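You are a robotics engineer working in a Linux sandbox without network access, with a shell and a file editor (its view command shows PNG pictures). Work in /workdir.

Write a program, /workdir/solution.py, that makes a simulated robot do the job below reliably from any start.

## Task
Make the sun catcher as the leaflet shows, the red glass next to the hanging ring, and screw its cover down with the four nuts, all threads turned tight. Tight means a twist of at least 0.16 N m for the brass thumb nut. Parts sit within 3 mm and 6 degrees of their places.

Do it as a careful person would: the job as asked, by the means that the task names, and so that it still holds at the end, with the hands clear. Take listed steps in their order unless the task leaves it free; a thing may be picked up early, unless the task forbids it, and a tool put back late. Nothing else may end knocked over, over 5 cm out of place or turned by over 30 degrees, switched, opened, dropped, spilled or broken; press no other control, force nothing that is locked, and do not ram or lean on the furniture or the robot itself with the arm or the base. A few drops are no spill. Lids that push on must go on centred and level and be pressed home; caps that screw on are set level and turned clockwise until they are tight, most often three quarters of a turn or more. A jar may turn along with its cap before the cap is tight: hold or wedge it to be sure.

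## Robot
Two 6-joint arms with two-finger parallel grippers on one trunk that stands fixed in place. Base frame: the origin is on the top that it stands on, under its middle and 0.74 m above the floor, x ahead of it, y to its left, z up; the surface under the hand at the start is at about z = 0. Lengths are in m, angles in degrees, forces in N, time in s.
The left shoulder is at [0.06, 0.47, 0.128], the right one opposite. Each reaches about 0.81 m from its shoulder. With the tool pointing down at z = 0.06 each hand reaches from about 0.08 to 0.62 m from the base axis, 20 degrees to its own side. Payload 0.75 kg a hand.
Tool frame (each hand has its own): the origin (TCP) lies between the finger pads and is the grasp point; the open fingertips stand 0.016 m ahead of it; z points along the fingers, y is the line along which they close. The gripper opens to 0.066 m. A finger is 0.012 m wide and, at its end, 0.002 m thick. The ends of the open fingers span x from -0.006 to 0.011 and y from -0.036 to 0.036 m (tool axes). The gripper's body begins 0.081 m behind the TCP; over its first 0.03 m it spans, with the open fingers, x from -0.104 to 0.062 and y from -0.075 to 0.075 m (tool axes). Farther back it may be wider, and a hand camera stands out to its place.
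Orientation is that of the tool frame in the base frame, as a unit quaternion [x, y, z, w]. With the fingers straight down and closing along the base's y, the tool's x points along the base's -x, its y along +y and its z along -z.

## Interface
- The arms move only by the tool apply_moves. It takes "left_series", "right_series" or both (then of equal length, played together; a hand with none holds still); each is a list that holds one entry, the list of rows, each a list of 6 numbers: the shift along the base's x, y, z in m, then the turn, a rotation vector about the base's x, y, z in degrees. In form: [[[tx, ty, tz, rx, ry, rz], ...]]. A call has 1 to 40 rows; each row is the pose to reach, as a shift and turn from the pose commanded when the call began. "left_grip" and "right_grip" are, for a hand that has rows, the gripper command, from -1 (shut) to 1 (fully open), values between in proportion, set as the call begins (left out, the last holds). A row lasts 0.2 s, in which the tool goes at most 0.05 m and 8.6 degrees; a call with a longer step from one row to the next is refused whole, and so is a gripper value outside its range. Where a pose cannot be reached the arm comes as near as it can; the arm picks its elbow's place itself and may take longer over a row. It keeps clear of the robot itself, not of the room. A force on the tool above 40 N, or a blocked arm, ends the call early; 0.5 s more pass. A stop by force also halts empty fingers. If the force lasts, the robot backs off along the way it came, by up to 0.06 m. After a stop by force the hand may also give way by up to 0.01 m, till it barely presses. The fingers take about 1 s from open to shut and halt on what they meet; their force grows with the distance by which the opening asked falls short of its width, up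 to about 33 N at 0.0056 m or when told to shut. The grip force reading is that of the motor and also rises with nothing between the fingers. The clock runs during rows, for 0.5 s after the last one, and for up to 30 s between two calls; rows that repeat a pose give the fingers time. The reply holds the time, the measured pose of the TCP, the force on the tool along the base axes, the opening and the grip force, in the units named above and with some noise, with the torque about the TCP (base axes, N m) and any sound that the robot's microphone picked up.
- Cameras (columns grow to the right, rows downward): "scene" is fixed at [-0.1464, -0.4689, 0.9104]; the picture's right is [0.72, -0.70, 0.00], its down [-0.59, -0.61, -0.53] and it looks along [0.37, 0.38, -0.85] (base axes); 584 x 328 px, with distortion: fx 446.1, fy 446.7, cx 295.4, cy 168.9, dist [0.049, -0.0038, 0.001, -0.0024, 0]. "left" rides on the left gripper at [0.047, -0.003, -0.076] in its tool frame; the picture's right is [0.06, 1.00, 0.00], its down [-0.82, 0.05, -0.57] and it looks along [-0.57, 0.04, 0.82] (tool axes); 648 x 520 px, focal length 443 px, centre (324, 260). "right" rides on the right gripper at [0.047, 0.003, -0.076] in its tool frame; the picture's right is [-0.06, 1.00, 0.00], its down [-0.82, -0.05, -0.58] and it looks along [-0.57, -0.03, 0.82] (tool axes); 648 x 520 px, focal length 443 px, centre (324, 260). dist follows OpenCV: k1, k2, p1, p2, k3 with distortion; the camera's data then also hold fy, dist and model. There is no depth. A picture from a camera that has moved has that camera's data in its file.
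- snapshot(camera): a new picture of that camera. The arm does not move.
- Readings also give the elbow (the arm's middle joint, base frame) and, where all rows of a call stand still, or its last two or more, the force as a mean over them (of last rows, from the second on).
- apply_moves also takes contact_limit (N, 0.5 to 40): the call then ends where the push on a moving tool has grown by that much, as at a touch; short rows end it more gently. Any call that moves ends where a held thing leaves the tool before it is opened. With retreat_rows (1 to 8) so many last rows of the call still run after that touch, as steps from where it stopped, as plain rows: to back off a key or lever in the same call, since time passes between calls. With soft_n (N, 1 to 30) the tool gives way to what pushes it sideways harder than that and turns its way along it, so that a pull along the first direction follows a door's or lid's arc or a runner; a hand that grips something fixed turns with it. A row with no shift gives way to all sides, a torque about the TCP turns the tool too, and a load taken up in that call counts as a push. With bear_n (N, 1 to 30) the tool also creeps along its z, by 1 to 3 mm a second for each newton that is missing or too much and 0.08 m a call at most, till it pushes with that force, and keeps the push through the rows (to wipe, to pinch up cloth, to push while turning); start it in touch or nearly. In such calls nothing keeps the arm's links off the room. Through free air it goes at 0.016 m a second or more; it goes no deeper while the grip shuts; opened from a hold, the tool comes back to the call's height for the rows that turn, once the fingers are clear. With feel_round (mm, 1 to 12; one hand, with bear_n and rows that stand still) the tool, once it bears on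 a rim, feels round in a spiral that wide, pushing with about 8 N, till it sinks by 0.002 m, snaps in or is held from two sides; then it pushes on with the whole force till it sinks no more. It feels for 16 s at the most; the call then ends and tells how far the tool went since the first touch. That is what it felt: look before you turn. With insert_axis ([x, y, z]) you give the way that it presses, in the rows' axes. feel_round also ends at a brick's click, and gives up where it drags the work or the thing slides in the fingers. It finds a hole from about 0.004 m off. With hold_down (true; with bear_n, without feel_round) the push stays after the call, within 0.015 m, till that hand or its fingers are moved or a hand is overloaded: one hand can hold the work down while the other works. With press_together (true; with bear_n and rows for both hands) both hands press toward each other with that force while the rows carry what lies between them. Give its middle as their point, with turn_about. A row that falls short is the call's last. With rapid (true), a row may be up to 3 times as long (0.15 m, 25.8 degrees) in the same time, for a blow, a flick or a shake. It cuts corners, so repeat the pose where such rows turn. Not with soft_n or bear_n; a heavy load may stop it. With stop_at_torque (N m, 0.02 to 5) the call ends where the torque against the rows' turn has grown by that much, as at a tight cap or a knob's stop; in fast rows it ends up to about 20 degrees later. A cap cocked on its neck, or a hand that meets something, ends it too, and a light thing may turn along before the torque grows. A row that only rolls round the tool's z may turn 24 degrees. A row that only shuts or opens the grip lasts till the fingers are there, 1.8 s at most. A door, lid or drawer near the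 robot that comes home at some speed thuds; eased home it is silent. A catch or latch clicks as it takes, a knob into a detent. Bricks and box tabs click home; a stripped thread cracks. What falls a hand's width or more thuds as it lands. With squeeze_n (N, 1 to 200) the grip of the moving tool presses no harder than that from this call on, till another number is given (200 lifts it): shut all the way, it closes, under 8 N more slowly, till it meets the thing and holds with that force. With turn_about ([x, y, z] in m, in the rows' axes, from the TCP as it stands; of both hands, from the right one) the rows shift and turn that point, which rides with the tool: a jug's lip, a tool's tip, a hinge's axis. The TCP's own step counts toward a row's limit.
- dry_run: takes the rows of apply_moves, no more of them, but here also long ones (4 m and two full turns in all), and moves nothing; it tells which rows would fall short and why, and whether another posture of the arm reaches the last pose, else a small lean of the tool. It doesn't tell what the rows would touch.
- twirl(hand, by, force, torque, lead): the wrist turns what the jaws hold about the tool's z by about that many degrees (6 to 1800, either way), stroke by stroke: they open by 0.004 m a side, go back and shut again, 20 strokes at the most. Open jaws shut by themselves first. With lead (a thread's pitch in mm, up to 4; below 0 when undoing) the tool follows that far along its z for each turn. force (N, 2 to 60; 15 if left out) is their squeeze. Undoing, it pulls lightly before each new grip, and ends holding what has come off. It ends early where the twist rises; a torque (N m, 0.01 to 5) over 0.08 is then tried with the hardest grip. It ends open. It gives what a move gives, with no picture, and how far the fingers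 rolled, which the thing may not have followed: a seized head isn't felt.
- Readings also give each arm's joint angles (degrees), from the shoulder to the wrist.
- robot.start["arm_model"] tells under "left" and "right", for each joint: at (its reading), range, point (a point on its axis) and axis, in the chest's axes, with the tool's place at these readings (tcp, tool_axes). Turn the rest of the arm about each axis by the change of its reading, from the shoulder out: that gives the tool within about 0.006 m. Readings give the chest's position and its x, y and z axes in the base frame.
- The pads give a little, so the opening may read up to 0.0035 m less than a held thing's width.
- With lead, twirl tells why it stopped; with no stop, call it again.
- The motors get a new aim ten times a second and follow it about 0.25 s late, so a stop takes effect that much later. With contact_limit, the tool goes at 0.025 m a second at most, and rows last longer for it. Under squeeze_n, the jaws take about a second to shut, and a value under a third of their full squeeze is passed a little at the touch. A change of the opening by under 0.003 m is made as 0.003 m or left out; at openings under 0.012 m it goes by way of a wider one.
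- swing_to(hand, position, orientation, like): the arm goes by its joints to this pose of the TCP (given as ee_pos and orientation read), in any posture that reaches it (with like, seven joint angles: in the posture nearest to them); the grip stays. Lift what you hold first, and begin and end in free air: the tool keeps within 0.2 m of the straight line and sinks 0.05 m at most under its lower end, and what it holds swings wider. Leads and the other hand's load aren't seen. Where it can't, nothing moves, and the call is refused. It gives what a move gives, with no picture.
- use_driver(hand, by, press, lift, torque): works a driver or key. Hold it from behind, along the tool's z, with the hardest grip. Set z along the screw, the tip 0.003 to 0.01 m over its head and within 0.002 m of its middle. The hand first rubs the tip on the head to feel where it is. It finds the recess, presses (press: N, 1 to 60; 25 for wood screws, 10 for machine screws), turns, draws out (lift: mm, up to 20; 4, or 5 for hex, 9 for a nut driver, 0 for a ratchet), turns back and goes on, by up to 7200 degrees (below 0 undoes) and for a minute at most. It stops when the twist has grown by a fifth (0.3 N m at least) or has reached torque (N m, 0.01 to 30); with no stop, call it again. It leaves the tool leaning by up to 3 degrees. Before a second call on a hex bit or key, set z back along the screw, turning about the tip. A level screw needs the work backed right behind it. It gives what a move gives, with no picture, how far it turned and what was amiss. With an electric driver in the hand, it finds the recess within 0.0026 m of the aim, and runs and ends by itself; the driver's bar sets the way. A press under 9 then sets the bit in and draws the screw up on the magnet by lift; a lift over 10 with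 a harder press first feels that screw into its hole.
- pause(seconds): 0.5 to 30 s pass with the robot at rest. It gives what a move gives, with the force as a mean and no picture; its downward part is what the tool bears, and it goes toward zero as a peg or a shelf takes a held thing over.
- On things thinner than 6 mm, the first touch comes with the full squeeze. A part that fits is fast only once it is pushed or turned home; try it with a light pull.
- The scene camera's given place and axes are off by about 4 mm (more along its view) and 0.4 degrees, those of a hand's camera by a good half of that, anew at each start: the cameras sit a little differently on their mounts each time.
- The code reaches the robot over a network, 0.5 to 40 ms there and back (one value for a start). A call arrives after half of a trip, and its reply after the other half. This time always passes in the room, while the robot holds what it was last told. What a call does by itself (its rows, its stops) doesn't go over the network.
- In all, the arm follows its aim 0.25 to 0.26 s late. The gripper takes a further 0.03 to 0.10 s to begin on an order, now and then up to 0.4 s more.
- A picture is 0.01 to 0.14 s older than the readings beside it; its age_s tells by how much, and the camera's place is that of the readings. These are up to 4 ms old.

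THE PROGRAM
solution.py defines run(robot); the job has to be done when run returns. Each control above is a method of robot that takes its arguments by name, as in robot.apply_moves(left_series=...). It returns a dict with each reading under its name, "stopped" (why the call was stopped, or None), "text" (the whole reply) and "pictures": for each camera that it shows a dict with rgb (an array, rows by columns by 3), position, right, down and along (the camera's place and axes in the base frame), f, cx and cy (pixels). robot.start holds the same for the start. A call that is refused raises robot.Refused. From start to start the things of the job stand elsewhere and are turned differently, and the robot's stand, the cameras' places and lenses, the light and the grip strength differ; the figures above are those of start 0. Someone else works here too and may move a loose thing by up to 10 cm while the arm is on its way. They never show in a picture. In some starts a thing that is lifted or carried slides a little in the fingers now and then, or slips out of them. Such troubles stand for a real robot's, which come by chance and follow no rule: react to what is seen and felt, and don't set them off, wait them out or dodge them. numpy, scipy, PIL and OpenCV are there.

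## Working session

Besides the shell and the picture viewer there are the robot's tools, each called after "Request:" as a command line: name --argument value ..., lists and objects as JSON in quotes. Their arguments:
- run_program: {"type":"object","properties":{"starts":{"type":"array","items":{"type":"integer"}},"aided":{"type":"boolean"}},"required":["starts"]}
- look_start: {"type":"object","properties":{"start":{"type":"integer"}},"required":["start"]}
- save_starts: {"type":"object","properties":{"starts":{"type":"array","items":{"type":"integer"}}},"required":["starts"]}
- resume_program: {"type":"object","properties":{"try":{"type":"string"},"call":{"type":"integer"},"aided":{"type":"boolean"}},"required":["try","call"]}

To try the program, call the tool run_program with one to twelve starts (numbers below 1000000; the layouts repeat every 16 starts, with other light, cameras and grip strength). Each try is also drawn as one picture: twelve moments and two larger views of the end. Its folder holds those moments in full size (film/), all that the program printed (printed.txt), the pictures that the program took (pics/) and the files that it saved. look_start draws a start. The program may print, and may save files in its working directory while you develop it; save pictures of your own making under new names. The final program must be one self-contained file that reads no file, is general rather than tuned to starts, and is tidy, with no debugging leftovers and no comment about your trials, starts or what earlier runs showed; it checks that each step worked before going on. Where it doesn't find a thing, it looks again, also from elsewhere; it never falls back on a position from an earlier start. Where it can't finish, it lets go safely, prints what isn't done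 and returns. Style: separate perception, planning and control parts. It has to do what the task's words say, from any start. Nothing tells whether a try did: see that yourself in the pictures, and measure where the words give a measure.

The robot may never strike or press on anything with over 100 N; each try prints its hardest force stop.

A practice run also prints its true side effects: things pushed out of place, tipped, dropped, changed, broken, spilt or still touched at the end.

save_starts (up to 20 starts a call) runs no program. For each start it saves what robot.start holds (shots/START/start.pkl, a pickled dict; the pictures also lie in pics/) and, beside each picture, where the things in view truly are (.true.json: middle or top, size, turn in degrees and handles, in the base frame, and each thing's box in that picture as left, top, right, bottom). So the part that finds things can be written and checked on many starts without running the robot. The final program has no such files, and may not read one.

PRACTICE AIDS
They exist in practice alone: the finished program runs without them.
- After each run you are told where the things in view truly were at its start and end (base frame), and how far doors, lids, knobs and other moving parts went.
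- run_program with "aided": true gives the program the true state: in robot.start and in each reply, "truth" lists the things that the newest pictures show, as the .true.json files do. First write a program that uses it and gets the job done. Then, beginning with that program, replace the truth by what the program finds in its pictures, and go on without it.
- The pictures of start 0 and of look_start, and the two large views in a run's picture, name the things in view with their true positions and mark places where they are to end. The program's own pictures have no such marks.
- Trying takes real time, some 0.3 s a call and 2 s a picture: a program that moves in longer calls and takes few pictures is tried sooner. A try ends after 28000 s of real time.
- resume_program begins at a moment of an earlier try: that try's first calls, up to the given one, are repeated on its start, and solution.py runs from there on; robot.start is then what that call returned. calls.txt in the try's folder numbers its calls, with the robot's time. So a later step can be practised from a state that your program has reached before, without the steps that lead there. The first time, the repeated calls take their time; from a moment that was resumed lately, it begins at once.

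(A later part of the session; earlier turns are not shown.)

```bash
cd /workdir && cat src/35_bench.py src/40_planning.py
```

```text
@dataclass
class Lead:
    """A place where a loose part of some kind was seen."""

    kind: str
    position: np.ndarray
    doubt: float


class Bench:
    """What is known about the things on the table."""

    CELL = 0.01
    GRID = np.stack(np.meshgrid(np.arange(0.0, 0.55, CELL), np.arange(-0.45, 0.451, CELL), 0.0), axis=-1)[:, :, 0]
    TRACKING = np.r_[3 * MM, 3 * MM, 0.4 * MM, 0.12 * DEG, 0.12 * DEG, 1 * DEG]

    def __init__(self):
        self.frame = None
        self.leaflet = None
        self.done = []
        self.leads = []
        self.table_shade = {}
        self.bare = np.full(self.GRID.shape[:2], 0.45)

    # ---- the frame and what is on it

    @property
    def top(self):
        """The plate that shows on top of the work, and its pose in the frame's axes."""
        if COVER_SLOT in self.done:
            return COVER, COVER_SLOT.places[0]
        return frame_with([slot.number for slot in self.done]), np.eye(4)

    def position(self, slot):
        return (self.frame @ slot.places[0])[:3, 3]

    def hull(self, slot):
        return apply(self.frame @ slot.places[0], SEATED[slot.kind].corners)

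    def track(self, view, occluders=()):
        """Follow the frame from where it was; False if it is not seen there."""
        plate, offset = self.top
        occluders = list(occluders) + [self.hull(slot) for slot in self.done if slot.kind == "brass"]
        prior = level_pose(np.r_[self.frame[:2, 3], FRAME_TOP], yaw_of(self.frame)) @ offset
        fits = [fit_pose(plate, [view], self.frame @ offset, self.TRACKING, reaches, occluders, prior)
                for reaches in ((6, 3, 2), (22, 15, 10, 6, 3, 2))]
        fit = max(fits, key=lambda fit: fit.count)
        if fit.support < 0.55 or fit.count < 50 or abs(fit.position[2] - prior[2, 3]) > 5 * MM or tilt_of(fit.place) > 2 * DEG:
            return False
        self.frame = fit.place @ inverse(offset)
        return True

    def sits(self, view, slot):
        """Whether the view shows the slot's part in its place; None if it hardly shows that place."""
        shape, place = SEATED[slot.kind], self.frame @ slot.places[0]
        nearer = [other for other in self.done if other != slot and other.kind != "cover"
                  and flat_distance(self.position(other), view.eye) < flat_distance(place[:3, 3], view.eye)]
        occluders = [self.hull(other) for other in nearer]
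        snug = fit_pose(shape, [view], place, np.r_[[0.5 * MM] * 3, 0.3 * DEG, 0.3 * DEG, 1 * DEG], (7, 4, 3, 2), occluders)
        if snug.in_sight < 0.5:
            return None
        pixels = view.project(apply(snug.place, circle(7.5 * MM, 12, shape.corners[:, 2].max())))[None]
        painted = np.mean(shape.paint.likeness(sample(view.hsv, pixels)) > 0.3)
        away = inverse(place) @ snug.place
        return snug.support > 0.55 and painted > 0.3 and np.linalg.norm(away[:3, 3]) < 2.5 * MM and tilt_of(away) < 5 * DEG

    # ---- loose parts and bare table

    def explained(self, view):
        """The mask of the studs, the ring and the parts that are in their places."""
        hulls = [self.hull(slot) for slot in self.done if slot.kind != "cover"]
        hulls.append(apply(self.frame, circle(RING_RADIUS, 8) + heading(0) * RING_CIRCLE))
        for stud in circle(STUD_CIRCLE, 4, phase=EIGHTH):
            hulls.append(apply(self.frame, stud + np.r_[circle(STUD_RADIUS, 4), circle(STUD_RADIUS, 4, STUD_TOP - FRAME_TOP)]))
        mask = np.zeros_like(view.fingers)
        for hull in hulls:
            view.fill(mask, hull, 2)
        return mask

    def on_leaflet(self, position):
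        if self.leaflet is None:
            return False
        x, y, _ = apply(inverse(self.leaflet), position)
        return x > -5 * MM and abs(y) < LEAFLET_WIDTH / 2 + 0.5 * x

    def notice(self, view):
        """Note the loose parts and the bare table that an empty hand's view shows."""
        explained = self.explained(view)
        for kind, solid in SOLIDS.items():
            for blob in find_blobs(view, solid):
                column, row = blob.pixel.astype(int)
                if blob.doubt < 1.0 and not explained[row, column] and not self.on_leaflet(blob.position):
                    self.add_lead(Lead(kind, blob.position, blob.doubt))
        for blob in find_blobs(view, COVER, COVER_STORED_TOP):
            if blob.doubt < 1.0 and flat_distance(blob.position, self.frame[:3, 3]) > 0.12 and not self.on_leaflet(blob.position):
                self.add_lead(Lead("cover", blob.position, blob.doubt))
        seen = shades(view, self.GRID.reshape(-1, 3)).reshape(self.GRID.shape)
        off = np.linalg.norm(seen - self.table_shade[view.model], axis=-1)
        self.bare = np.where(np.isnan(off), self.bare, 0.7 * self.bare + 0.3 * (off < 0.055))

    def add_lead(self, lead):
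        same = [old for old in self.leads if old.kind == lead.kind and flat_distance(old.position, lead.position) < 0.025]
        if all(lead.doubt < old.doubt + 0.15 for old in same):
            self.forget(lead.kind, lead.position, 0.025)
            self.leads.append(lead)

    def forget(self, kind, position, radius=0.03):
        self.leads = [lead for lead in self.leads if lead.kind != kind or flat_distance(lead.position, position) >= radius]

    def learn_table(self, views):
        """Take the table's colour, as this camera sees it, from round the frame."""
        points = np.r_[self.frame[:2, 3], 0.0] + circle(PLATE_RADIUS + 0.02, 60)
        self.table_shade[views[0].model] = np.nanmedian(np.concatenate([shades(view, points) for view in views]), axis=0)

    def bare_spots(self):
        """Places on the table, and how far round each it looks bare."""
        radii = cv2.distanceTransform((self.bare > 0.5).astype(np.uint8), cv2.DIST_L2, 5) * self.CELL
        return self.GRID.reshape(-1, 3), radii.ravel()
# ======================================================================
# Planning: where to look from, how to grip and which way to go
# ======================================================================

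SAFE_HEIGHT = 50 * MM  # fingers and their load cross the table above this
EASY_REACH = 0.57  # from a shoulder to its wrist, seen from above
WANTED_ROOM, LEAST_ROOM = 25 * MM, 6 * MM

# Stances of a hand that looks at a point: how far behind it, how high, and its pitch.
WIDE = [(0.09, 0.22, 0), (0.18, 0.17, -18), (0.0, 0.21, 18)]
NEAR = [(0.03, 0.15, 0), (0.1, 0.13, -18)]
CLOSE = [(0.015, 0.09, 0), (0.05, 0.085, -22), (-0.015, 0.09, 22), (0.08, 0.075, -40)]
ASIDE = [(0.2, 0.11, -28), (0.22, 0.14, -22)]


def hand_points():
    """Points on the outside of the gripper's body and wrist, in the tool frame."""
    points = [circle(0.04, 8, z) for z in (-0.17, -0.24)]
    for (low, high), half, z in itertools.product([(-0.104, 0.075)], [0.028], (-0.081, -0.12)):
        points += [np.linspace((low, y, z), (high, y, z), 8) for y in (-half, 0.0, half)]
    for y, z in itertools.product((-0.075, 0.075), (-0.081, -0.11)):
        points.append(np.linspace((-0.04, y, z), (0.04, y, z), 5))
    return np.concatenate(points)


HAND = hand_points()
FINGERS = np.concatenate([finger_corners(0.045, side) for side in (-1, 1)])


@dataclass(frozen=True)
class Part:
    """A kind of part as the hands see it.

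    width lies between the faces that are gripped, and the fingers open by spare more.
    Each grip is a pose of the tool in the part's axes, with what speaks against it.
    """

    kind: str
    shape: object
    width: float
    spare: float
    grips: list


@dataclass
class Load:
    """A part in the fingers, its pose in the tool frame, and where it lay."""

    part: Part
    held: np.ndarray
    origin: np.ndarray = None

    def corners(self, tool):
        return apply(tool @ self.held, self.part.shape.corners)


def grips_at(tips, turns, pad, pitches=(0, 10, -10, 20, -20, 30, -30), rolls=(0, 9, -9, 18, -18)):
    """Grips with the fingertips' middle at tips, the place pad along the tool's x on it."""
    return [(abs(pitch) / 10 + abs(roll) / 3, hand_pose(tips, turn, pitch * DEG) @ pose(turn=(roll * DEG, 0, 0))
             @ pose((-pad, 0, -FINGER_TIP))) for turn, pitch, roll in itertools.product(turns, pitches, rolls)]


def make_parts():
    square, eighths, depth = (np.pi / 2, -np.pi / 2), np.arange(8) * EIGHTH, 8 * MM
    tips = (GLASS_HEIGHT / 2 - depth) * UP
    parts = [Part(colour, SOLIDS[colour], WEDGE_OUTER - WEDGE_INNER, 11 * MM, grips_at(tips, square, PAD_MIDDLE))
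             for colour in COLOURS if colour != "amber"]
    parts.append(Part("amber", SOLIDS["amber"], 2 * SUN_APOTHEM, 11 * MM, grips_at(tips, eighths, PAD_MIDDLE, rolls=[0])))
    parts.append(Part("brass", SOLIDS["brass"], 2 * NUT_RADIUS, 11 * MM,
                      grips_at((NUT_HEIGHT / 2 - 9 * MM) * UP, np.arange(12) * 30 * DEG, 0.0, rolls=[0])))
    hub = [grips_at(heading(angle) * 27.5 * MM - 9 * MM * UP, np.add(square, angle), PAD_MIDDLE, [0], [0])
           for angle in eighths[[0, 3, 4, 7]] + EIGHTH / 2]
    parts.append(Part("cover", COVER, 18 * MM, 16 * MM, sum(hub, [])))
    return {part.kind: part for part in parts}


PARTS = make_parts()


def crowding(room):
    return max(0.0, 1 - room / WANTED_ROOM) * 6


class Planner:
    """Chooses poses and routes that the arms reach and that keep the hands off everything."""

    def __init__(self, arms, bench):
        self.arms, self.bench = arms, bench
        self.posts = [((0.0, 0.0), 0.05, 0.08), ((0.0, 0.0), 0.035, 2.0)]
        for arm in arms:
            self.posts += [(arm.kin.shoulder[:2], 0.09, 0.08), (arm.kin.shoulder[:2], 0.06, 0.19)]

    # ---- room and reach

    def distance(self, points):
        """How near the points come to the mast, the arms' bases and the leaflet."""
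        gaps = [np.maximum(np.linalg.norm(points[:, :2] - middle, axis=1) - radius, points[:, 2] - top)
                for middle, radius, top in self.posts]
        if self.bench.leaflet is not None:
            x, y, z = apply(inverse(self.bench.leaflet), points).T
            lean = np.arctan2(LEAFLET_DEPTH / 2, LEAFLET_HEIGHT)
            face = (np.abs(x - LEAFLET_DEPTH / 2) - LEAFLET_DEPTH / 2) * np.cos(lean) + z * np.sin(lean)
            gaps.append(np.maximum(face, np.abs(y) - LEAFLET_WIDTH / 2 - 0.01))
        return np.min(gaps, axis=0)

    def room(self, tool, load=None):
        body, rest = apply(tool, HAND), [apply(tool, FINGERS)] + ([load.corners(tool)] if load else [])
        return min(self.distance(np.concatenate([body] + rest)).min(), body[:, 2].min() - 0.03)

    @staticmethod
    def stretch(arm, point):
        return flat_distance(arm.kin.shoulder, point)

    def arm_for(self, position, goal=None, empty=False):
        """The arm that gets at position; of two that do, the one nearer to goal."""
        goal = position if goal is None else goal
        arms = [arm for arm in self.arms if not (empty and arm.load)]
        return min(arms, key=lambda arm: (max(self.stretch(arm, position), EASY_REACH), self.stretch(arm, goal)))

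    @staticmethod
    def raised(tool, load=None):
        lowest = min(apply(tool, FINGERS)[:, 2].min(), load.corners(tool)[:, 2].min() if load else np.inf)
        return shifted(tool, max(0.0, SAFE_HEIGHT - lowest) * UP)

    @staticmethod
    def parking(arm):
        side = np.sign(arm.kin.shoulder[1])
        return hand_pose(arm.kin.shoulder * [1, 1, 0] + [0.24, -0.13 * side, 0.08 if arm.load else 0.17], -side * 35 * DEG)

    # ---- routes

    @staticmethod
    def postures(arm, tools):
        result, q = [], arm.q
        for tool in tools:
            q = arm.model.posture(tool, q)
            if q is None:
                return None
            result.append(q)
        return result

    def route(self, arm, target):
        """Postures that lead up, across and down to target, or None."""
        start, load = arm.tool, arm.load
        first, last = self.raised(start, load), self.raised(target, load)
        ends = self.postures(arm, [first, last, target])
        if ends is None:
            ends = self.postures(arm, [start, last, target])
        if ends is None:
            return None
        side, height = np.sign(arm.kin.shoulder[1]), max(first[2, 3], last[2, 3], 0.09)
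        ways = [[]]
        for x, y in ((0.27, 0.2), (0.27, 0.1), (0.3, 0.3)):
            hub = arm.model.posture(hand_pose((x, y * side, height), -side * 50 * DEG), arm.q)
            if hub is not None:
                arrive, leave = (np.r_[hub[:5], end[5]] for end in ends[:2])
                ways += [[(arrive + leave) / 2], [arrive, leave]]
        wanted = min(WANTED_ROOM, self.room(first, load), self.room(last, load)) - 4 * MM
        best, most = None, -np.inf
        for way in ways:
            stops = [ends[0], *way, ends[1]]
            room = min(self.room(arm.model.tool(arm.kin.between(a, b, share)), load)
                       for a, b in itertools.pairwise(stops) for share in np.linspace(0, 1, 14))
            if room > most:
                best, most = stops, room
            if room >= wanted:
                break
        if most < min(wanted, LEAST_ROOM):
            return None
        stops = [arm.q] + best + [ends[2]]
        return [b for a, b in itertools.pairwise(stops) if np.abs(b - a).max() > 0.2 * DEG] or [ends[2]]

    def first_feasible(self, arm, options):
        """Of (choice, tool poses) options, the first choice that the arm can carry out, and the route to it."""
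        trials = 0
        for choice, tools in options:
            onward = self.postures(arm, tools)
            route = self.route(arm, tools[0]) if onward else None
            if route:
                if arm.can_follow(route + onward[1:]):
                    return choice, route
                trials += 1
                if trials > 40:
                    break
        raise Trouble(f"the {arm.side} hand finds no way there")

    # ---- looking

    def viewpoint(self, arm, point, stances, unlike=(), facing=None):
        """The route to a pose that shows point, from another side than the views in unlike."""
        out = np.arctan2(*(point - arm.kin.shoulder)[1::-1])
        facing = out if facing is None else facing
        options = []
        for (rank, (back, height, pitch)), yaw in itertools.product(enumerate(stances), facing + np.arange(18) * 20 * DEG):
            tool = hand_pose(np.r_[point[:2], height] - back * heading(yaw), yaw, pitch * DEG)
            room = self.room(tool, arm.load)
            alike = sum(max(0.0, 1 - abs(wrap(yaw - np.arctan2(*-view.tool[1::-1, 0]))) / (60 * DEG)) for view in unlike)
            if room > LEAST_ROOM + 5 * MM and self.stretch(arm, apply(tool, -0.2 * UP)) > 0.13:
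                options.append((abs(wrap(yaw - facing)) + 1.5 * rank + 5 * alike + crowding(room - 0.01), tool))
        options.sort(key=lambda option: option[0])
        return self.first_feasible(arm, ((None, [tool]) for _, tool in options))[1]

    def search_spots(self, near):
        """Points that between them show all of the table within reach, the nearest first."""
        spots = [np.array([x, y, 0.0]) for x in (0.03, 0.22, 0.41) for y in np.arange(-3, 4) * 0.17]
        spots = [spot for spot in spots if self.distance(spot[None])[0] > 0.02]
        return sorted(spots, key=lambda spot: flat_distance(spot, near))

    # ---- gripping and placing

    def placings(self, arm, load, places, reach=EASY_REACH):
        """(cost, place) for the places to which the arm can easily bring its load, the best first."""
        result = []
        for place in places:
            tool = place @ inverse(load.held)
            wrist = apply(tool, -0.2 * UP)
            room, stretch = self.room(tool, load), self.stretch(arm, wrist)
            askew = np.arccos(np.clip(-tool[2, 2], -1, 1)) > (6 if load.part.kind == "brass" else 35) * DEG
            if room > LEAST_ROOM and stretch < reach and not askew:
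                twist = abs(wrap(np.arctan2(*-tool[1::-1, 0]) - np.arctan2(*(wrist - arm.kin.shoulder)[1::-1])))
                if twist < 160 * DEG:
                    result.append((crowding(room) + twist / 3 + 10 * max(0.0, stretch - 0.5), place))
        return sorted(result, key=lambda placing: placing[0])

    def grasp(self, arm, part, lying, places):
        """A grip on the part where it lies, if possible one that also serves to place it, and the route."""
        options = []
        for cost, grip in part.grips:
            tool = lying @ grip
            before = tool @ pose((0, 0, -16 * MM))
            room = min(self.room(tool), self.room(before))
            if room > LEAST_ROOM:
                placings = self.placings(arm, Load(part, inverse(grip)), places)
                twist = abs(difference(tool, arm.tool)[5])
                options.append((cost + crowding(room) + twist / 5 + (placings[0][0] if placings else 8), grip, [before, tool]))
        options.sort(key=lambda option: option[0])
        return self.first_feasible(arm, (option[1:] for option in options))

    def placing(self, arm, places):
        """The best of the places for the arm's load and the route to above it."""
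        options = []
        for _, place in self.placings(arm, arm.load, places, EASY_REACH + 0.012):
            tool = place @ inverse(arm.load.held)
            options.append((place, [self.raised(tool, arm.load), tool]))
        return self.first_feasible(arm, options)

    def resting_places(self, arm, goal):
        """Poses on bare table for the arm's load, from which the arm that suits goal can take it."""
        corners, taker = arm.load.part.shape.corners, self.arm_for(goal)
        radius = np.linalg.norm(corners[:, :2], axis=1).max() + 12 * MM
        spots, bare = self.bench.bare_spots()
        others = [(self.bench.frame[:3, 3], PLATE_RADIUS)] + [(lead.position, 0.025) for lead in self.bench.leads]
        for middle, size in others:
            bare = np.minimum(bare, np.linalg.norm(spots[:, :2] - middle[:2], axis=1) - size)
        room = self.distance(spots + 0.1 * UP)
        own, taken = (np.linalg.norm(spots[:, :2] - each.kin.shoulder[:2], axis=1) for each in (arm, taker))
        cost = (40 * np.maximum(0, radius + 0.015 - bare) + 30 * np.maximum(0, 0.12 - room) + 10 * (taken > EASY_REACH - 0.005)
                + 20 * np.maximum(0, np.maximum(own, taken) - 0.53) + np.linalg.norm(spots - goal, axis=1))
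        fit = np.flatnonzero((bare > radius) & (room > 0.07) & (own < EASY_REACH - 0.005) & (own > 0.2))
        for i in fit[np.argsort(cost[fit])][:12]:
            yield [level_pose(spots[i] - corners[:, 2].min() * UP, k * 30 * DEG) for k in range(12)]
        yield [arm.load.origin]
```

```bash
cd /workdir && cat src/50_control.py
```

```text
# ======================================================================
# Control: moving one arm
# ======================================================================


class Slack:
    """Where the soft joints come to rest against their command, learnt while moving.

    A joint rests at command + bias + sag * lever, less a friction against its last
    direction that grows with the lever.
    """

    SAG = np.array([0.0, 2.3, 1.7, 0.0, 0.0, 0.0]) * DEG
    FRICTION = np.array([0.3, 0.05, 0.1, 0.08, 0.08, 0.2]) * DEG
    LOADED_FRICTION = np.array([0.0, 1.2, 1.1, 0.0, 0.0, 0.0]) * DEG
    JITTER = np.array([0.14, 0.25, 0.28, 0.13, 0.23, 0.23]) * DEG

    def __init__(self):
        self.state = np.c_[np.zeros(6), self.SAG, self.FRICTION, self.LOADED_FRICTION]
        self.covariance = np.array([np.diag([0.2, 1.5, 0.1, 0.5]) ** 2 * DEG ** 2] * 6)

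    @staticmethod
    def terms(levers, directions):
        return np.c_[np.ones(6), levers, -directions, -directions * np.abs(levers)]

    def expected(self, levers, directions):
        return (self.state * self.terms(levers, directions)).sum(axis=1)

    def learn(self, levers, directions, rest):
        terms = self.terms(levers, directions)
        surprise = rest - self.expected(levers, directions)
        for j in np.flatnonzero(np.abs(directions) > 0.9):
            self.covariance[j, 0, 0] += (0.2 * self.JITTER[j]) ** 2
            spread = self.covariance[j] @ terms[j]
            gain = spread / (terms[j] @ spread + self.JITTER[j] ** 2)
            self.state[j] += gain * np.clip(surprise[j], -1.5 * DEG, 1.5 * DEG)
            self.covariance[j] -= np.outer(gain, spread)


class Arm:
    """One arm, addressed by the true pose of its tool."""

    MAX_ROWS = 40

    def __init__(self, robot, side):
        self.robot, self.side = robot, side
        self.kin = Kinematics(robot.start, side)
        self.model = Calibration(self.kin, robot.start["pictures"][side], side)
        self.slack = Slack()
        self.q = self.kin.home.copy()
        self.load = None
        self.read(robot.start)
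        self.lose_track()

    # ---- readings

    def read(self, reply):
        self.reply = reply
        self.opening = reply[self.side + "_grip_width"]
        self.force = np.array(reply.get(self.side + "_mean force", reply[self.side + "_wrist_force"]))
        self.torque = np.array(reply[self.side + "_ft_torque"])
        q = np.radians(reply[self.side + "_joint angles"])[self.kin.JOINTS]
        tool = pose(reply[self.side + "_ee_pos"], Rotation.from_quat(reply[self.side + "_orientation"]).as_matrix())
        rough, jacobian = self.kin.jacobian(q)
        weights = 1 / np.array([0.1 * MM] * 3 + [0.06 * DEG] * 3)
        rows = np.vstack([jacobian * weights[:, None], np.eye(6) / (0.06 * DEG)])
        wanted = np.r_[difference(tool, rough) * weights, np.zeros(6)]
        self.q = q + np.linalg.lstsq(rows, wanted, rcond=None)[0]
        return reply

    @property
    def tool(self):
        return self.model.tool(self.q)

    def look(self):
        picture = self.robot.snapshot(camera=self.side)["pictures"][self.side]
        self.q = self.model.joints_of_picture(picture, self.q)
        return View(picture, self.model, self.q.copy(), self.opening)

    def hulls(self, view):
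        """What this hand hides in a view of the other hand's camera."""
        if view.model is self.model:
            return []
        fingers = [finger_corners(self.opening + grow, side) for side in (-1, 1) for grow in (-4 * MM, 4 * MM)]
        return [apply(self.tool, corners) for corners in fingers + [HAND]]

    # ---- free motion

    def lose_track(self):
        """The robot has changed the commanded pose by itself: go on from a guess at it."""
        self.command = self.kin.forward(self.q - self.slack.expected(self.kin.levers(self.q), np.zeros(6)))
        self.synced = False

    def sync(self):
        """Make the commanded pose known again. Only in free air."""
        aim = self.q - self.slack.expected(self.kin.levers(self.q), np.zeros(6))
        tool = self.kin.forward(aim)
        like = np.zeros(7)
        like[self.kin.JOINTS] = np.degrees(aim)
        self.read(self.robot.swing_to(hand=self.side, position=tool[:3, 3].tolist(), like=like.tolist(),
                                      orientation=Rotation.from_matrix(tool[:3, :3]).as_quat().tolist()))
        self.command, self.synced = tool, True

    def trace(self, postures, step):
        """Joint rows through the postures, at most step apart and easing out at the end."""
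        rows, first = [], self.q
        for last in postures:
            probe = [self.kin.forward(self.kin.between(first, last, s)) for s in np.linspace(0, 1, 5)]
            steps = np.array([difference(b, a) for a, b in itertools.pairwise(probe)])
            length = 4 * max(np.linalg.norm(steps[:, :3], axis=1).max(),
                             np.linalg.norm(steps[:, 3:], axis=1).max() * step / (6.5 * DEG), 1e-6)
            count = int(np.ceil(length / step))
            shares = list(np.arange(1, count + 1) / count)
            if last is postures[-1]:
                shares[-1:-1] = [1 - rest / length for rest in (12 * MM, 5 * MM, 1.5 * MM) if rest < 0.7 * length / count]
            rows += [self.kin.between(first, last, s) for s in shares]
            first = last
        return rows

    def aims(self, rows):
        """Commands that bring the joints to these rows, and the joints' last directions."""
        commands, directions, reached = [], np.zeros(6), self.q.copy()
        for q in rows:
            travel = q - reached
            moving = np.abs(travel) > 0.06 * DEG
            directions = np.where(moving, np.sign(travel), directions)
            reached = np.where(moving, q, reached)
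            commands.append(self.kin.forward(q - self.slack.expected(self.kin.levers(q), directions)))
        return commands, directions

    def send(self, commands, **options):
        """Play commanded poses; the command is unknown afterward if the call ended early."""
        spaced, last = [], self.command
        for command in commands:
            step = difference(command, last)
            count = int(max(np.linalg.norm(step[:3]) / 0.048, np.linalg.norm(step[3:]) / (8.4 * DEG))) + 1
            spaced += [nudged(last, step * (i + 1) / count) for i in range(count)]
            last = command
        while spaced:
            count = min(len(spaced), self.MAX_ROWS)
            while np.abs(np.diff([difference(c, self.command)[3:] for c in spaced[:count]], axis=0)).max(initial=0) > 1:
                count -= 1
            steps = np.array([difference(c, self.command) for c in spaced[:count]])
            self.call(np.c_[steps[:, :3], np.degrees(steps[:, 3:])], **options)
            if self.reply["stopped"] or "out of reach" in self.reply["text"]:
                self.lose_track()
                return False
            self.command, spaced = spaced[count - 1], spaced[count:]
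        return True

    def can_follow(self, postures):
        """Ask the robot whether it would get through these postures."""
        rows = self.trace(postures, 0.05)
        steps = np.array([difference(c, self.command) for c in self.aims(rows[::-1][::len(rows) // 30 + 1][::-1])[0]])
        for last, step in itertools.pairwise(steps[:, 3:]):
            if np.linalg.norm(step - last) > np.pi:
                step -= 2 * np.pi * unit(step)
        try:
            reply = self.robot.dry_run(**{self.side + "_series": [np.c_[steps[:, :3], np.degrees(steps[:, 3:])].tolist()]})
        except self.robot.Refused:
            return False
        return "fall short" not in reply["text"]

    def call(self, rows, opening=None, **options):
        options[self.side + "_series"] = [np.asarray(rows, float).tolist()]
        if opening is not None:
            options[self.side + "_grip"] = float(np.clip(2 * opening / FULL_OPENING - 1, -1, 1))
        return self.read(self.robot.apply_moves(**options))

    def follow(self, postures, step=0.03, free=True, **options):
        """Move through joint postures. free says that nothing is touched on the way."""
        if free and not self.synced:
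            self.sync()
        rows = self.trace(postures, step)
        commands, directions = self.aims(rows)
        if not self.send(commands, **options):
            raise Trouble(f"the {self.side} arm was stopped: {self.reply['stopped'] or 'out of reach'}")
        if free:
            commanded = self.kin.solve(self.command, self.q)
            self.slack.learn(self.kin.levers(self.q), directions, self.q - commanded)

    def move(self, *targets, **options):
        """Move the tool through true poses."""
        postures, q = [], self.q
        for target in targets:
            q = self.model.posture(target, q)
            if q is None:
                raise Trouble(f"the {self.side} arm cannot reach {np.round(target[:3, 3], 3)}")
            postures.append(q)
        self.follow(postures, **options)

    def settle(self, target, tolerance, tries=4, **options):
        """Move to target until each tool axis is within its tolerance."""
        for _ in range(tries):
            self.move(target, **options)
            if np.all(np.abs(apply(inverse(target), self.tool[:3, 3])) < tolerance):
                return True
        return False

    # ---- in touch with things

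    def grip(self, opening, **options):
        self.call(np.zeros((2, 6)), opening=opening, **options)

    @property
    def holds(self):
        return self.load is not None and abs(self.opening - self.load.part.width) < 6 * MM

    def press(self, rows=3, **options):
        """Bear down where the tool is."""
        self.call(np.zeros((rows, 6)), **options)
        self.lose_track()

    def sink(self, depth):
        """Straight down from where the tool is, slowly."""
        if depth > 1 * MM:
            self.move(shifted(self.tool, -depth * UP), step=0.004, free=False)

    def rise(self, height):
        """Straight up, slowly at first."""
        marks = [mark for mark in (4 * MM, 12 * MM, 24 * MM, 40 * MM) if mark < height - 2 * MM]
        self.call([[0, 0, z, 0, 0, 0] for z in marks + [height]])
        self.lose_track()

    def let_go(self, spare=8 * MM):
        self.load = None
        self.grip(self.opening + spare)
        self.rise(55 * MM)
```

```bash
cd /workdir && cat src/60_job.py
```

```text
# ======================================================================
# Control: the job, step by step
# ======================================================================

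IN_HAND = np.r_[2 * MM, 3 * MM, 3 * MM, 5 * DEG, 4 * DEG, 3 * DEG]
STILL = np.r_[[2 * MM] * 3, [2 * DEG] * 3]

# The views that calibrate an arm: its turn from straight out, then the stance.
CALIBRATING = [(0, (0.12, 0.22, 0)), (0, (0.2, 0.1, -25)), (-70, (0.01, 0.1, 0)), (0, (0.0, 0.09, 0)),
               (0, (0.03, 0.15, 10)), (70, (0.01, 0.1, 0)), (130, (0.02, 0.12, 10))]


class Job:
    TRIES = 7

    def __init__(self, robot):
        self.robot = robot
        self.arms = [Arm(robot, "right"), Arm(robot, "left")]
        self.bench = Bench()
        self.planner = Planner(self.arms, self.bench)
        self.ready = False
        self.last_seen = None

    # ---- getting about and looking

    def park(self, arm):
        target = self.planner.parking(arm)
        if np.linalg.norm(arm.tool[:3, 3] - target[:3, 3]) > 0.04:
            arm.follow(self.planner.first_feasible(arm, [(None, [target])])[1])

    def give_way_to(self, arm):
        for other in self.arms:
            if other is not arm:
                self.park(other)

    def look(self, arm):
        view = arm.look()
        if self.ready and arm.load is None:
            self.bench.notice(view)
        return view

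    def look_at(self, arm, point, stances, unlike=(), facing=None):
        self.give_way_to(arm)
        arm.follow(self.planner.viewpoint(arm, point, stances, unlike, facing), opening=FULL_OPENING)
        return self.look(arm)

    def search(self, near):
        """Views of the table, from near outward, each with its arm and the point looked at."""
        for spot in [np.r_[near[:2], 0.0]] + self.planner.search_spots(near):
            arm = self.planner.arm_for(spot, empty=True)
            try:
                yield arm, spot, self.look_at(arm, spot, WIDE)
            except Trouble:
                continue

    def find_frame(self, near):
        """Find the frame anew, and tell from its ring how it is turned."""
        plate, offset = self.bench.top
        for arm, spot, view in self.search(near):
            fit = find_plate(plate, view, spot, FRAME_TOP + offset[2, 3], 0.14)
            views, evidence = [], np.zeros(8)
            while fit and fit.support > 0.7 and len(views) < 4:
                place = in_eighths(fit.place, views[-1][1]) if views else fit.place
                views.append((view, place))
                evidence += ring_evidence(view, place @ inverse(offset))
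                if len(views) > 1 and np.diff(np.sort(evidence))[-1] > 0.35:
                    self.bench.frame = place @ inverse(offset) @ level_pose((0, 0, 0), evidence.argmax() * EIGHTH)
                    return
                view = self.look_at(arm, place[:3, 3], NEAR, [seen for seen, _ in views[1:]])
                fit = find_plate(plate, view, place[:3, 3], FRAME_TOP + offset[2, 3], 0.06)
        raise Trouble("the frame is nowhere to be seen")

    # ---- getting ready

    def calibrate(self, arm):
        """Fit the arm's calibration to views of the frame; return the frame and the views."""
        middle = self.bench.frame[:3, 3]
        out = np.arctan2(*(middle - arm.kin.shoulder)[1::-1])
        views, sightings = [], []
        for turn, stance in CALIBRATING:
            try:
                view = self.look_at(arm, middle, [stance], facing=out + turn * DEG * np.sign(arm.kin.shoulder[1]))
            except Trouble:
                continue
            fit = find_plate(FRAME, view, middle, FRAME_TOP, 0.06)
            if fit and fit.support > 0.75:
                views.append(view)
                sightings.append((view.q, view.to_camera @ in_eighths(fit.place, self.bench.frame)))
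        if len(views) < 4:
            raise Trouble(f"the {arm.side} camera saw the frame too seldom")
        frame, misses = arm.model.fit(sightings)
        if np.sort(misses)[-1] > 12:
            raise Trouble(f"the {arm.side} camera's views of the frame disagree")
        return frame, views

    def get_ready(self):
        """Find the frame, calibrate both arms on it, and look the table over."""
        for arm in self.arms:
            self.park(arm)
        self.find_frame(np.array([0.3, 0.0, 0.0]) if self.bench.frame is None else self.bench.frame[:3, 3])
        frames, views = zip(*(self.calibrate(arm) for arm in self.arms))
        frame = link([arm.model for arm in self.arms], frames)
        if frame is None:
            raise Trouble("the two cameras disagree on where the frame is")
        everything = sum(views, [])
        for view in everything:
            view.update()
        evidence = sum(ring_evidence(view, frame) for view in everything)
        self.bench.frame = frame @ level_pose((0, 0, 0), evidence.argmax() * EIGHTH)
        self.bench.leaflet = locate_leaflet(everything)
        for arm, own in zip(self.arms[::-1], views[::-1]):
            self.bench.learn_table(own)
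            for x, y in ((0.4, 0.24), (0.24, 0.26), (0.08, 0.25), (0.14, 0.06)):
                try:
                    everything.append(self.look_at(arm, np.array([x, y * np.sign(arm.kin.shoulder[1]), 0.0]), WIDE))
                except Trouble:
                    continue
        self.bench.leaflet = locate_leaflet(everything)
        for view in everything:
            self.bench.notice(view)
        self.ready = True
        return True

    # ---- finding and taking a part

    def examine(self, arm, kind, position):
        """The pose of the part that seems to lie at position, from close by; or None."""
        solid, views = SOLIDS[kind], []
        for _ in range(3):
            views.append(self.look_at(arm, position, CLOSE, views))
            blob = nearest_blob(views[-1], solid, position, 0.04)
            if blob is None and len(views) == 1:
                continue
            position = position if blob is None else blob.position
            if len(views) > 1:
                fit = find_solid(solid, views, position, 0.03)
                if fit is None or fit.support < 0.45:
                    return None
                if fit.support > (0.84 if len(views) == 2 else 0.68) - 0.08 * (kind == "brass"):
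                    return fit.place
        return None

    def examine_cover(self, arm, position):
        """The pose of the cover, with its holes on the odd spokes and its x axis between the rails; or None."""
        views, places = [], []
        for stances in (WIDE, NEAR, NEAR, NEAR):
            views.append(self.look_at(arm, position, stances, views[1:]))
            fit = find_plate(COVER, views[-1], position, COVER_STORED_TOP, 0.08)
            if fit is None or fit.support < 0.7:
                return None
            places.append(in_eighths(fit.place, places[0]) if places else fit.place)
            position = fit.position
            holes = sum(map(hole_evidence, views, places))
            if len(views) > 1 and abs(holes) > 1.0:
                places = [place @ level_pose((0, 0, 0), EIGHTH * (holes < 0)) for place in places]
                return places[-1] @ level_pose((0, 0, 0), 2 * EIGHTH * (sum(map(rail_evidence, views, places)) < 0))
        return None

    def seek(self, slot):
        """Find a loose part for the slot; return the arm that should take it and its pose."""
        goal, tried = self.bench.position(slot), []
        near = goal if self.last_seen is None else self.last_seen
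        searching = None
        while True:
            leads = [lead for lead in self.bench.leads if lead.kind == slot.kind
                     and all(flat_distance(lead.position, old) > 0.025 for old in tried)
                     and min(self.planner.stretch(arm, lead.position) for arm in self.arms) < 0.62]
            lead = min(leads, key=lambda lead: flat_distance(lead.position, near) + 0.6 * lead.doubt, default=None)
            if lead is None:
                searching = searching or self.search(tried[0] if tried else near)
                if next(searching, None) is None:
                    raise Trouble("no such part is to be seen")
                continue
            tried.append(lead.position)
            arm = self.planner.arm_for(lead.position, goal)
            try:
                place = self.examine_cover(arm, lead.position) if slot == COVER_SLOT else self.examine(arm, slot.kind, lead.position)
            except Trouble:
                place = None
            self.bench.forget(slot.kind, lead.position)
            if place is not None:
                self.bench.add_lead(Lead(slot.kind, place[:3, 3], 0.0))
                return arm, place

    def take(self, arm, slot, lying):
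        """Grip the part, lift it, and see how it sits in the fingers."""
        part = PARTS[slot.kind]
        self.last_seen = lying[:3, 3]
        grip, route = self.planner.grasp(arm, part, lying, [self.bench.frame @ place for place in slot.places])
        arm.follow(route, opening=part.width + part.spare)
        fit = refit(part.shape, [arm.look()], lying, STILL, around((3, 0, 0, 0, 0, 0), (0, 3, 0, 0, 0, 0)))
        if fit.support < 0.55:
            raise Trouble("the part is no longer where it was")
        lying = fit.place
        target = lying @ grip
        arm.settle(target @ pose((0, 0, -12 * MM)), np.array([1.5, 2.0, 2.5]) * MM, step=0.01)
        arm.settle(target, np.array([1.2, 2.0, 1.3]) * MM, tries=2, step=0.006, free=False)
        short = -apply(inverse(target), arm.tool[:3, 3])[2]
        if short > 4.5 * MM:
            raise Trouble("the fingers do not get down beside the part")
        if short > 1.5 * MM:
            arm.move(target @ pose((0, 0, -short - 0.5 * MM)), free=False)
        arm.grip(0.0)
        arm.load = Load(part, inverse(arm.tool) @ lying, lying)
        if not arm.holds:
            arm.load = None
            arm.grip(part.width + part.spare)
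            raise Trouble("the fingers did not close on the part's faces")
        self.bench.forget(slot.kind, lying[:3, 3])
        arm.move(self.planner.raised(shifted(arm.tool, 0.02 * UP), arm.load), step=0.015, free=False)
        if slot != COVER_SLOT:
            self.check_load(arm, arm.look())

    def check_load(self, arm, view):
        """See how the load sits in the fingers now."""
        load = arm.load
        if not arm.holds:
            raise Trouble("the part has left the fingers")
        turns = [(0, 0, 0, 0, 0, 3)] if load.part.kind == "cover" else [(0, 0, 0, 9, 0, 0), (0, 0, 0, 0, 7, 0)]
        starts = around((3, 0, 0, 0, 0, 0), (0, 3, 0, 0, 0, 0), (0, 0, 3, 0, 0, 0), *turns)
        fit = refit(load.part.shape, [view], arm.tool @ load.held, IN_HAND, starts, arm.hulls(view))
        if fit.support < 0.55:
            raise Trouble("the part is not seen in the fingers as it should be")
        load.held = inverse(arm.tool) @ fit.place

    def set_down(self, arm, goal):
        """Put the load on bare table, where the arm that suits goal can take it."""
        load = arm.load
        self.give_way_to(arm)
        for places in self.planner.resting_places(arm, goal):
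            try:
                place, route = self.planner.placing(arm, places)
            except Trouble:
                continue
            arm.follow(route)
            arm.move(shifted(place, 6 * MM * UP) @ inverse(load.held), step=0.015, free=False)
            arm.press(rows=6, bear_n=2)
            arm.let_go(load.part.spare)
            self.last_seen = place[:3, 3]
            self.bench.add_lead(Lead(load.part.kind, place[:3, 3], 0.0))
            return
        raise Trouble("there is no bare place to put the part down")

    # ---- bringing a part to its slot

    def observe(self, arm, watcher):
        """See through the watcher's camera where the load and the frame are; False if the frame is not there."""
        view = watcher.look()
        self.check_load(arm, view)
        return self.bench.track(view, [arm.load.corners(arm.tool)] + arm.hulls(view))

    def offset(self, arm, place):
        """The step from a place on the frame to the load."""
        return difference(arm.tool @ arm.load.held, self.bench.frame @ place)

    def hover(self, arm, place, height, **options):
        arm.move(shifted(self.bench.frame @ place, height * UP) @ inverse(arm.load.held), **options)

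    def bring(self, arm, slot, watcher):
        """Carry the load to above its slot; return its place in the frame's axes, or None if that is out of reach."""
        for _ in range(3):
            if watcher is arm:
                self.give_way_to(arm)
            elif not self.bench.track(watcher.look()):
                self.watch_frame(watcher)
            try:
                place, route = self.planner.placing(arm, [self.bench.frame @ place for place in slot.places])
            except Trouble:
                return None
            place = inverse(self.bench.frame) @ place
            arm.follow(route)
            if self.observe(arm, watcher):
                return place
            self.find_frame(self.bench.frame[:3, 3])
        raise Trouble("the frame does not stay in sight")

    def line_up(self, arm, watcher, place, height):
        """Hold the load this high above its place, as exactly as the arm allows."""
        size = np.linalg.norm(arm.load.part.shape.corners[:, :2], axis=1).max()
        for tolerance in np.array([0.8, 0.9, 1.0, 1.2, 1.4, 1.6]) * MM:
            self.hover(arm, place, height, step=0.012)
            if not self.observe(arm, watcher):
                raise Trouble("the frame is no longer where it was")
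            off = self.offset(arm, place)
            if np.hypot(np.linalg.norm(off[:2]), off[5] * size) < tolerance and off[2] < height + 4 * MM:
                return

    def enter(self, arm, watcher, place, rim):
        """Lower the load past the rim or the studs' tops, which it meets this high above its place."""
        for _ in range(3):
            self.line_up(arm, watcher, place, rim + 3 * MM)
            self.hover(arm, place, rim - 5 * MM, step=0.004, free=False)
            if self.offset(arm, place)[2] > rim - 2.5 * MM:
                arm.press(bear_n=6, feel_round=4, insert_axis=[0, 0, -1])
            if self.offset(arm, place)[2] < rim - 2.5 * MM:
                return
            arm.rise(12 * MM)
        raise Trouble("it does not go in")

    def confirm(self, arm, slot):
        """Whether the slot's part is seen in its place, if need be from other sides."""
        views, noes = [arm.look()], 0
        self.bench.done.append(slot)
        while True:
            verdict = self.bench.sits(views[-1], slot) if self.bench.track(views[-1]) else None
            noes += verdict is not None and not verdict
            if verdict:
                return True
            if noes == 3 or len(views) == 4:
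                self.bench.done.remove(slot)
                self.last_seen = self.bench.position(slot)
                self.bench.add_lead(Lead(slot.kind, self.last_seen, 0.0))
                return False
            views.append(self.look_at(arm, self.bench.position(slot), CLOSE, views))

    def fetch(self, slot):
        """Bring a part to above the slot, handing it over by way of the table if need be."""
        for _ in range(4):
            arm, lying = self.seek(slot)
            self.take(arm, slot, lying)
            place = self.bring(arm, slot, arm)
            if place is not None:
                return arm, place
            self.set_down(arm, self.bench.position(slot))
        raise Trouble("neither hand reaches its place")

    def seat_glass(self, slot):
        arm, place = self.fetch(slot)
        self.enter(arm, arm, place, FRAME_TOP - POCKET_FLOOR)
        arm.sink(self.offset(arm, place)[2])
        arm.let_go()
        return self.confirm(arm, slot)

    def watch_frame(self, watcher):
        """Point a camera at the frame from beside it."""
        for _ in range(2):
            if self.bench.track(self.look_at(watcher, self.bench.frame[:3, 3], ASIDE)):
                return
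            self.find_frame(self.bench.frame[:3, 3])
        raise Trouble("the frame does not stay in sight")

    def lay_cover(self, slot):
        """The cover hides the frame from the hand that holds it, so the other hand watches."""
        arm, lying = self.seek(slot)
        watcher = next(other for other in self.arms if other is not arm)
        self.watch_frame(watcher)
        self.take(arm, slot, lying)
        place = self.bring(arm, slot, watcher)
        if place is None:
            raise Trouble("the hand does not reach the frame with it")
        self.enter(arm, watcher, place, STUD_TOP - POCKET_FLOOR - GLASS_HEIGHT)
        arm.sink(self.offset(arm, place)[2] - 3 * MM)
        arm.let_go(12 * MM)
        self.bench.done.append(slot)
        return True

    # ---- keeping at it

    def recover(self, slot):
        """After trouble: put down what is held and bring the fingers clear."""
        for arm in self.arms:
            if arm.load and not arm.holds:
                self.last_seen, arm.load = arm.tool[:3, 3], None
            if self.planner.raised(arm.tool, arm.load)[2, 3] > arm.tool[2, 3] + 0.01:
                arm.rise(0.045)
        for arm in self.arms:
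            if arm.load:
                self.set_down(arm, self.bench.position(slot))

    def persist(self, step, *slot):
        """Try a step until it reports success."""
        self.last_seen = None
        for _ in range(self.TRIES):
            try:
                if any(arm.load for arm in self.arms):
                    self.recover(*slot)
                if step(*slot):
                    return
            except Trouble as trouble:
                print(f"{slot[0] if slot else 'getting ready'}: {trouble}")
                try:
                    self.recover(*slot or [None])
                except Trouble as more:
                    print(f"  and {more}")
        raise Trouble("giving up")

    def carry_out(self):
        self.persist(self.get_ready)
        for slot in GLASS_SLOTS:
            self.persist(self.seat_glass, slot)
        self.persist(self.lay_cover, COVER_SLOT)
        for arm in self.arms:
            self.park(arm)


def run(robot):
    Job(robot).carry_out()
```

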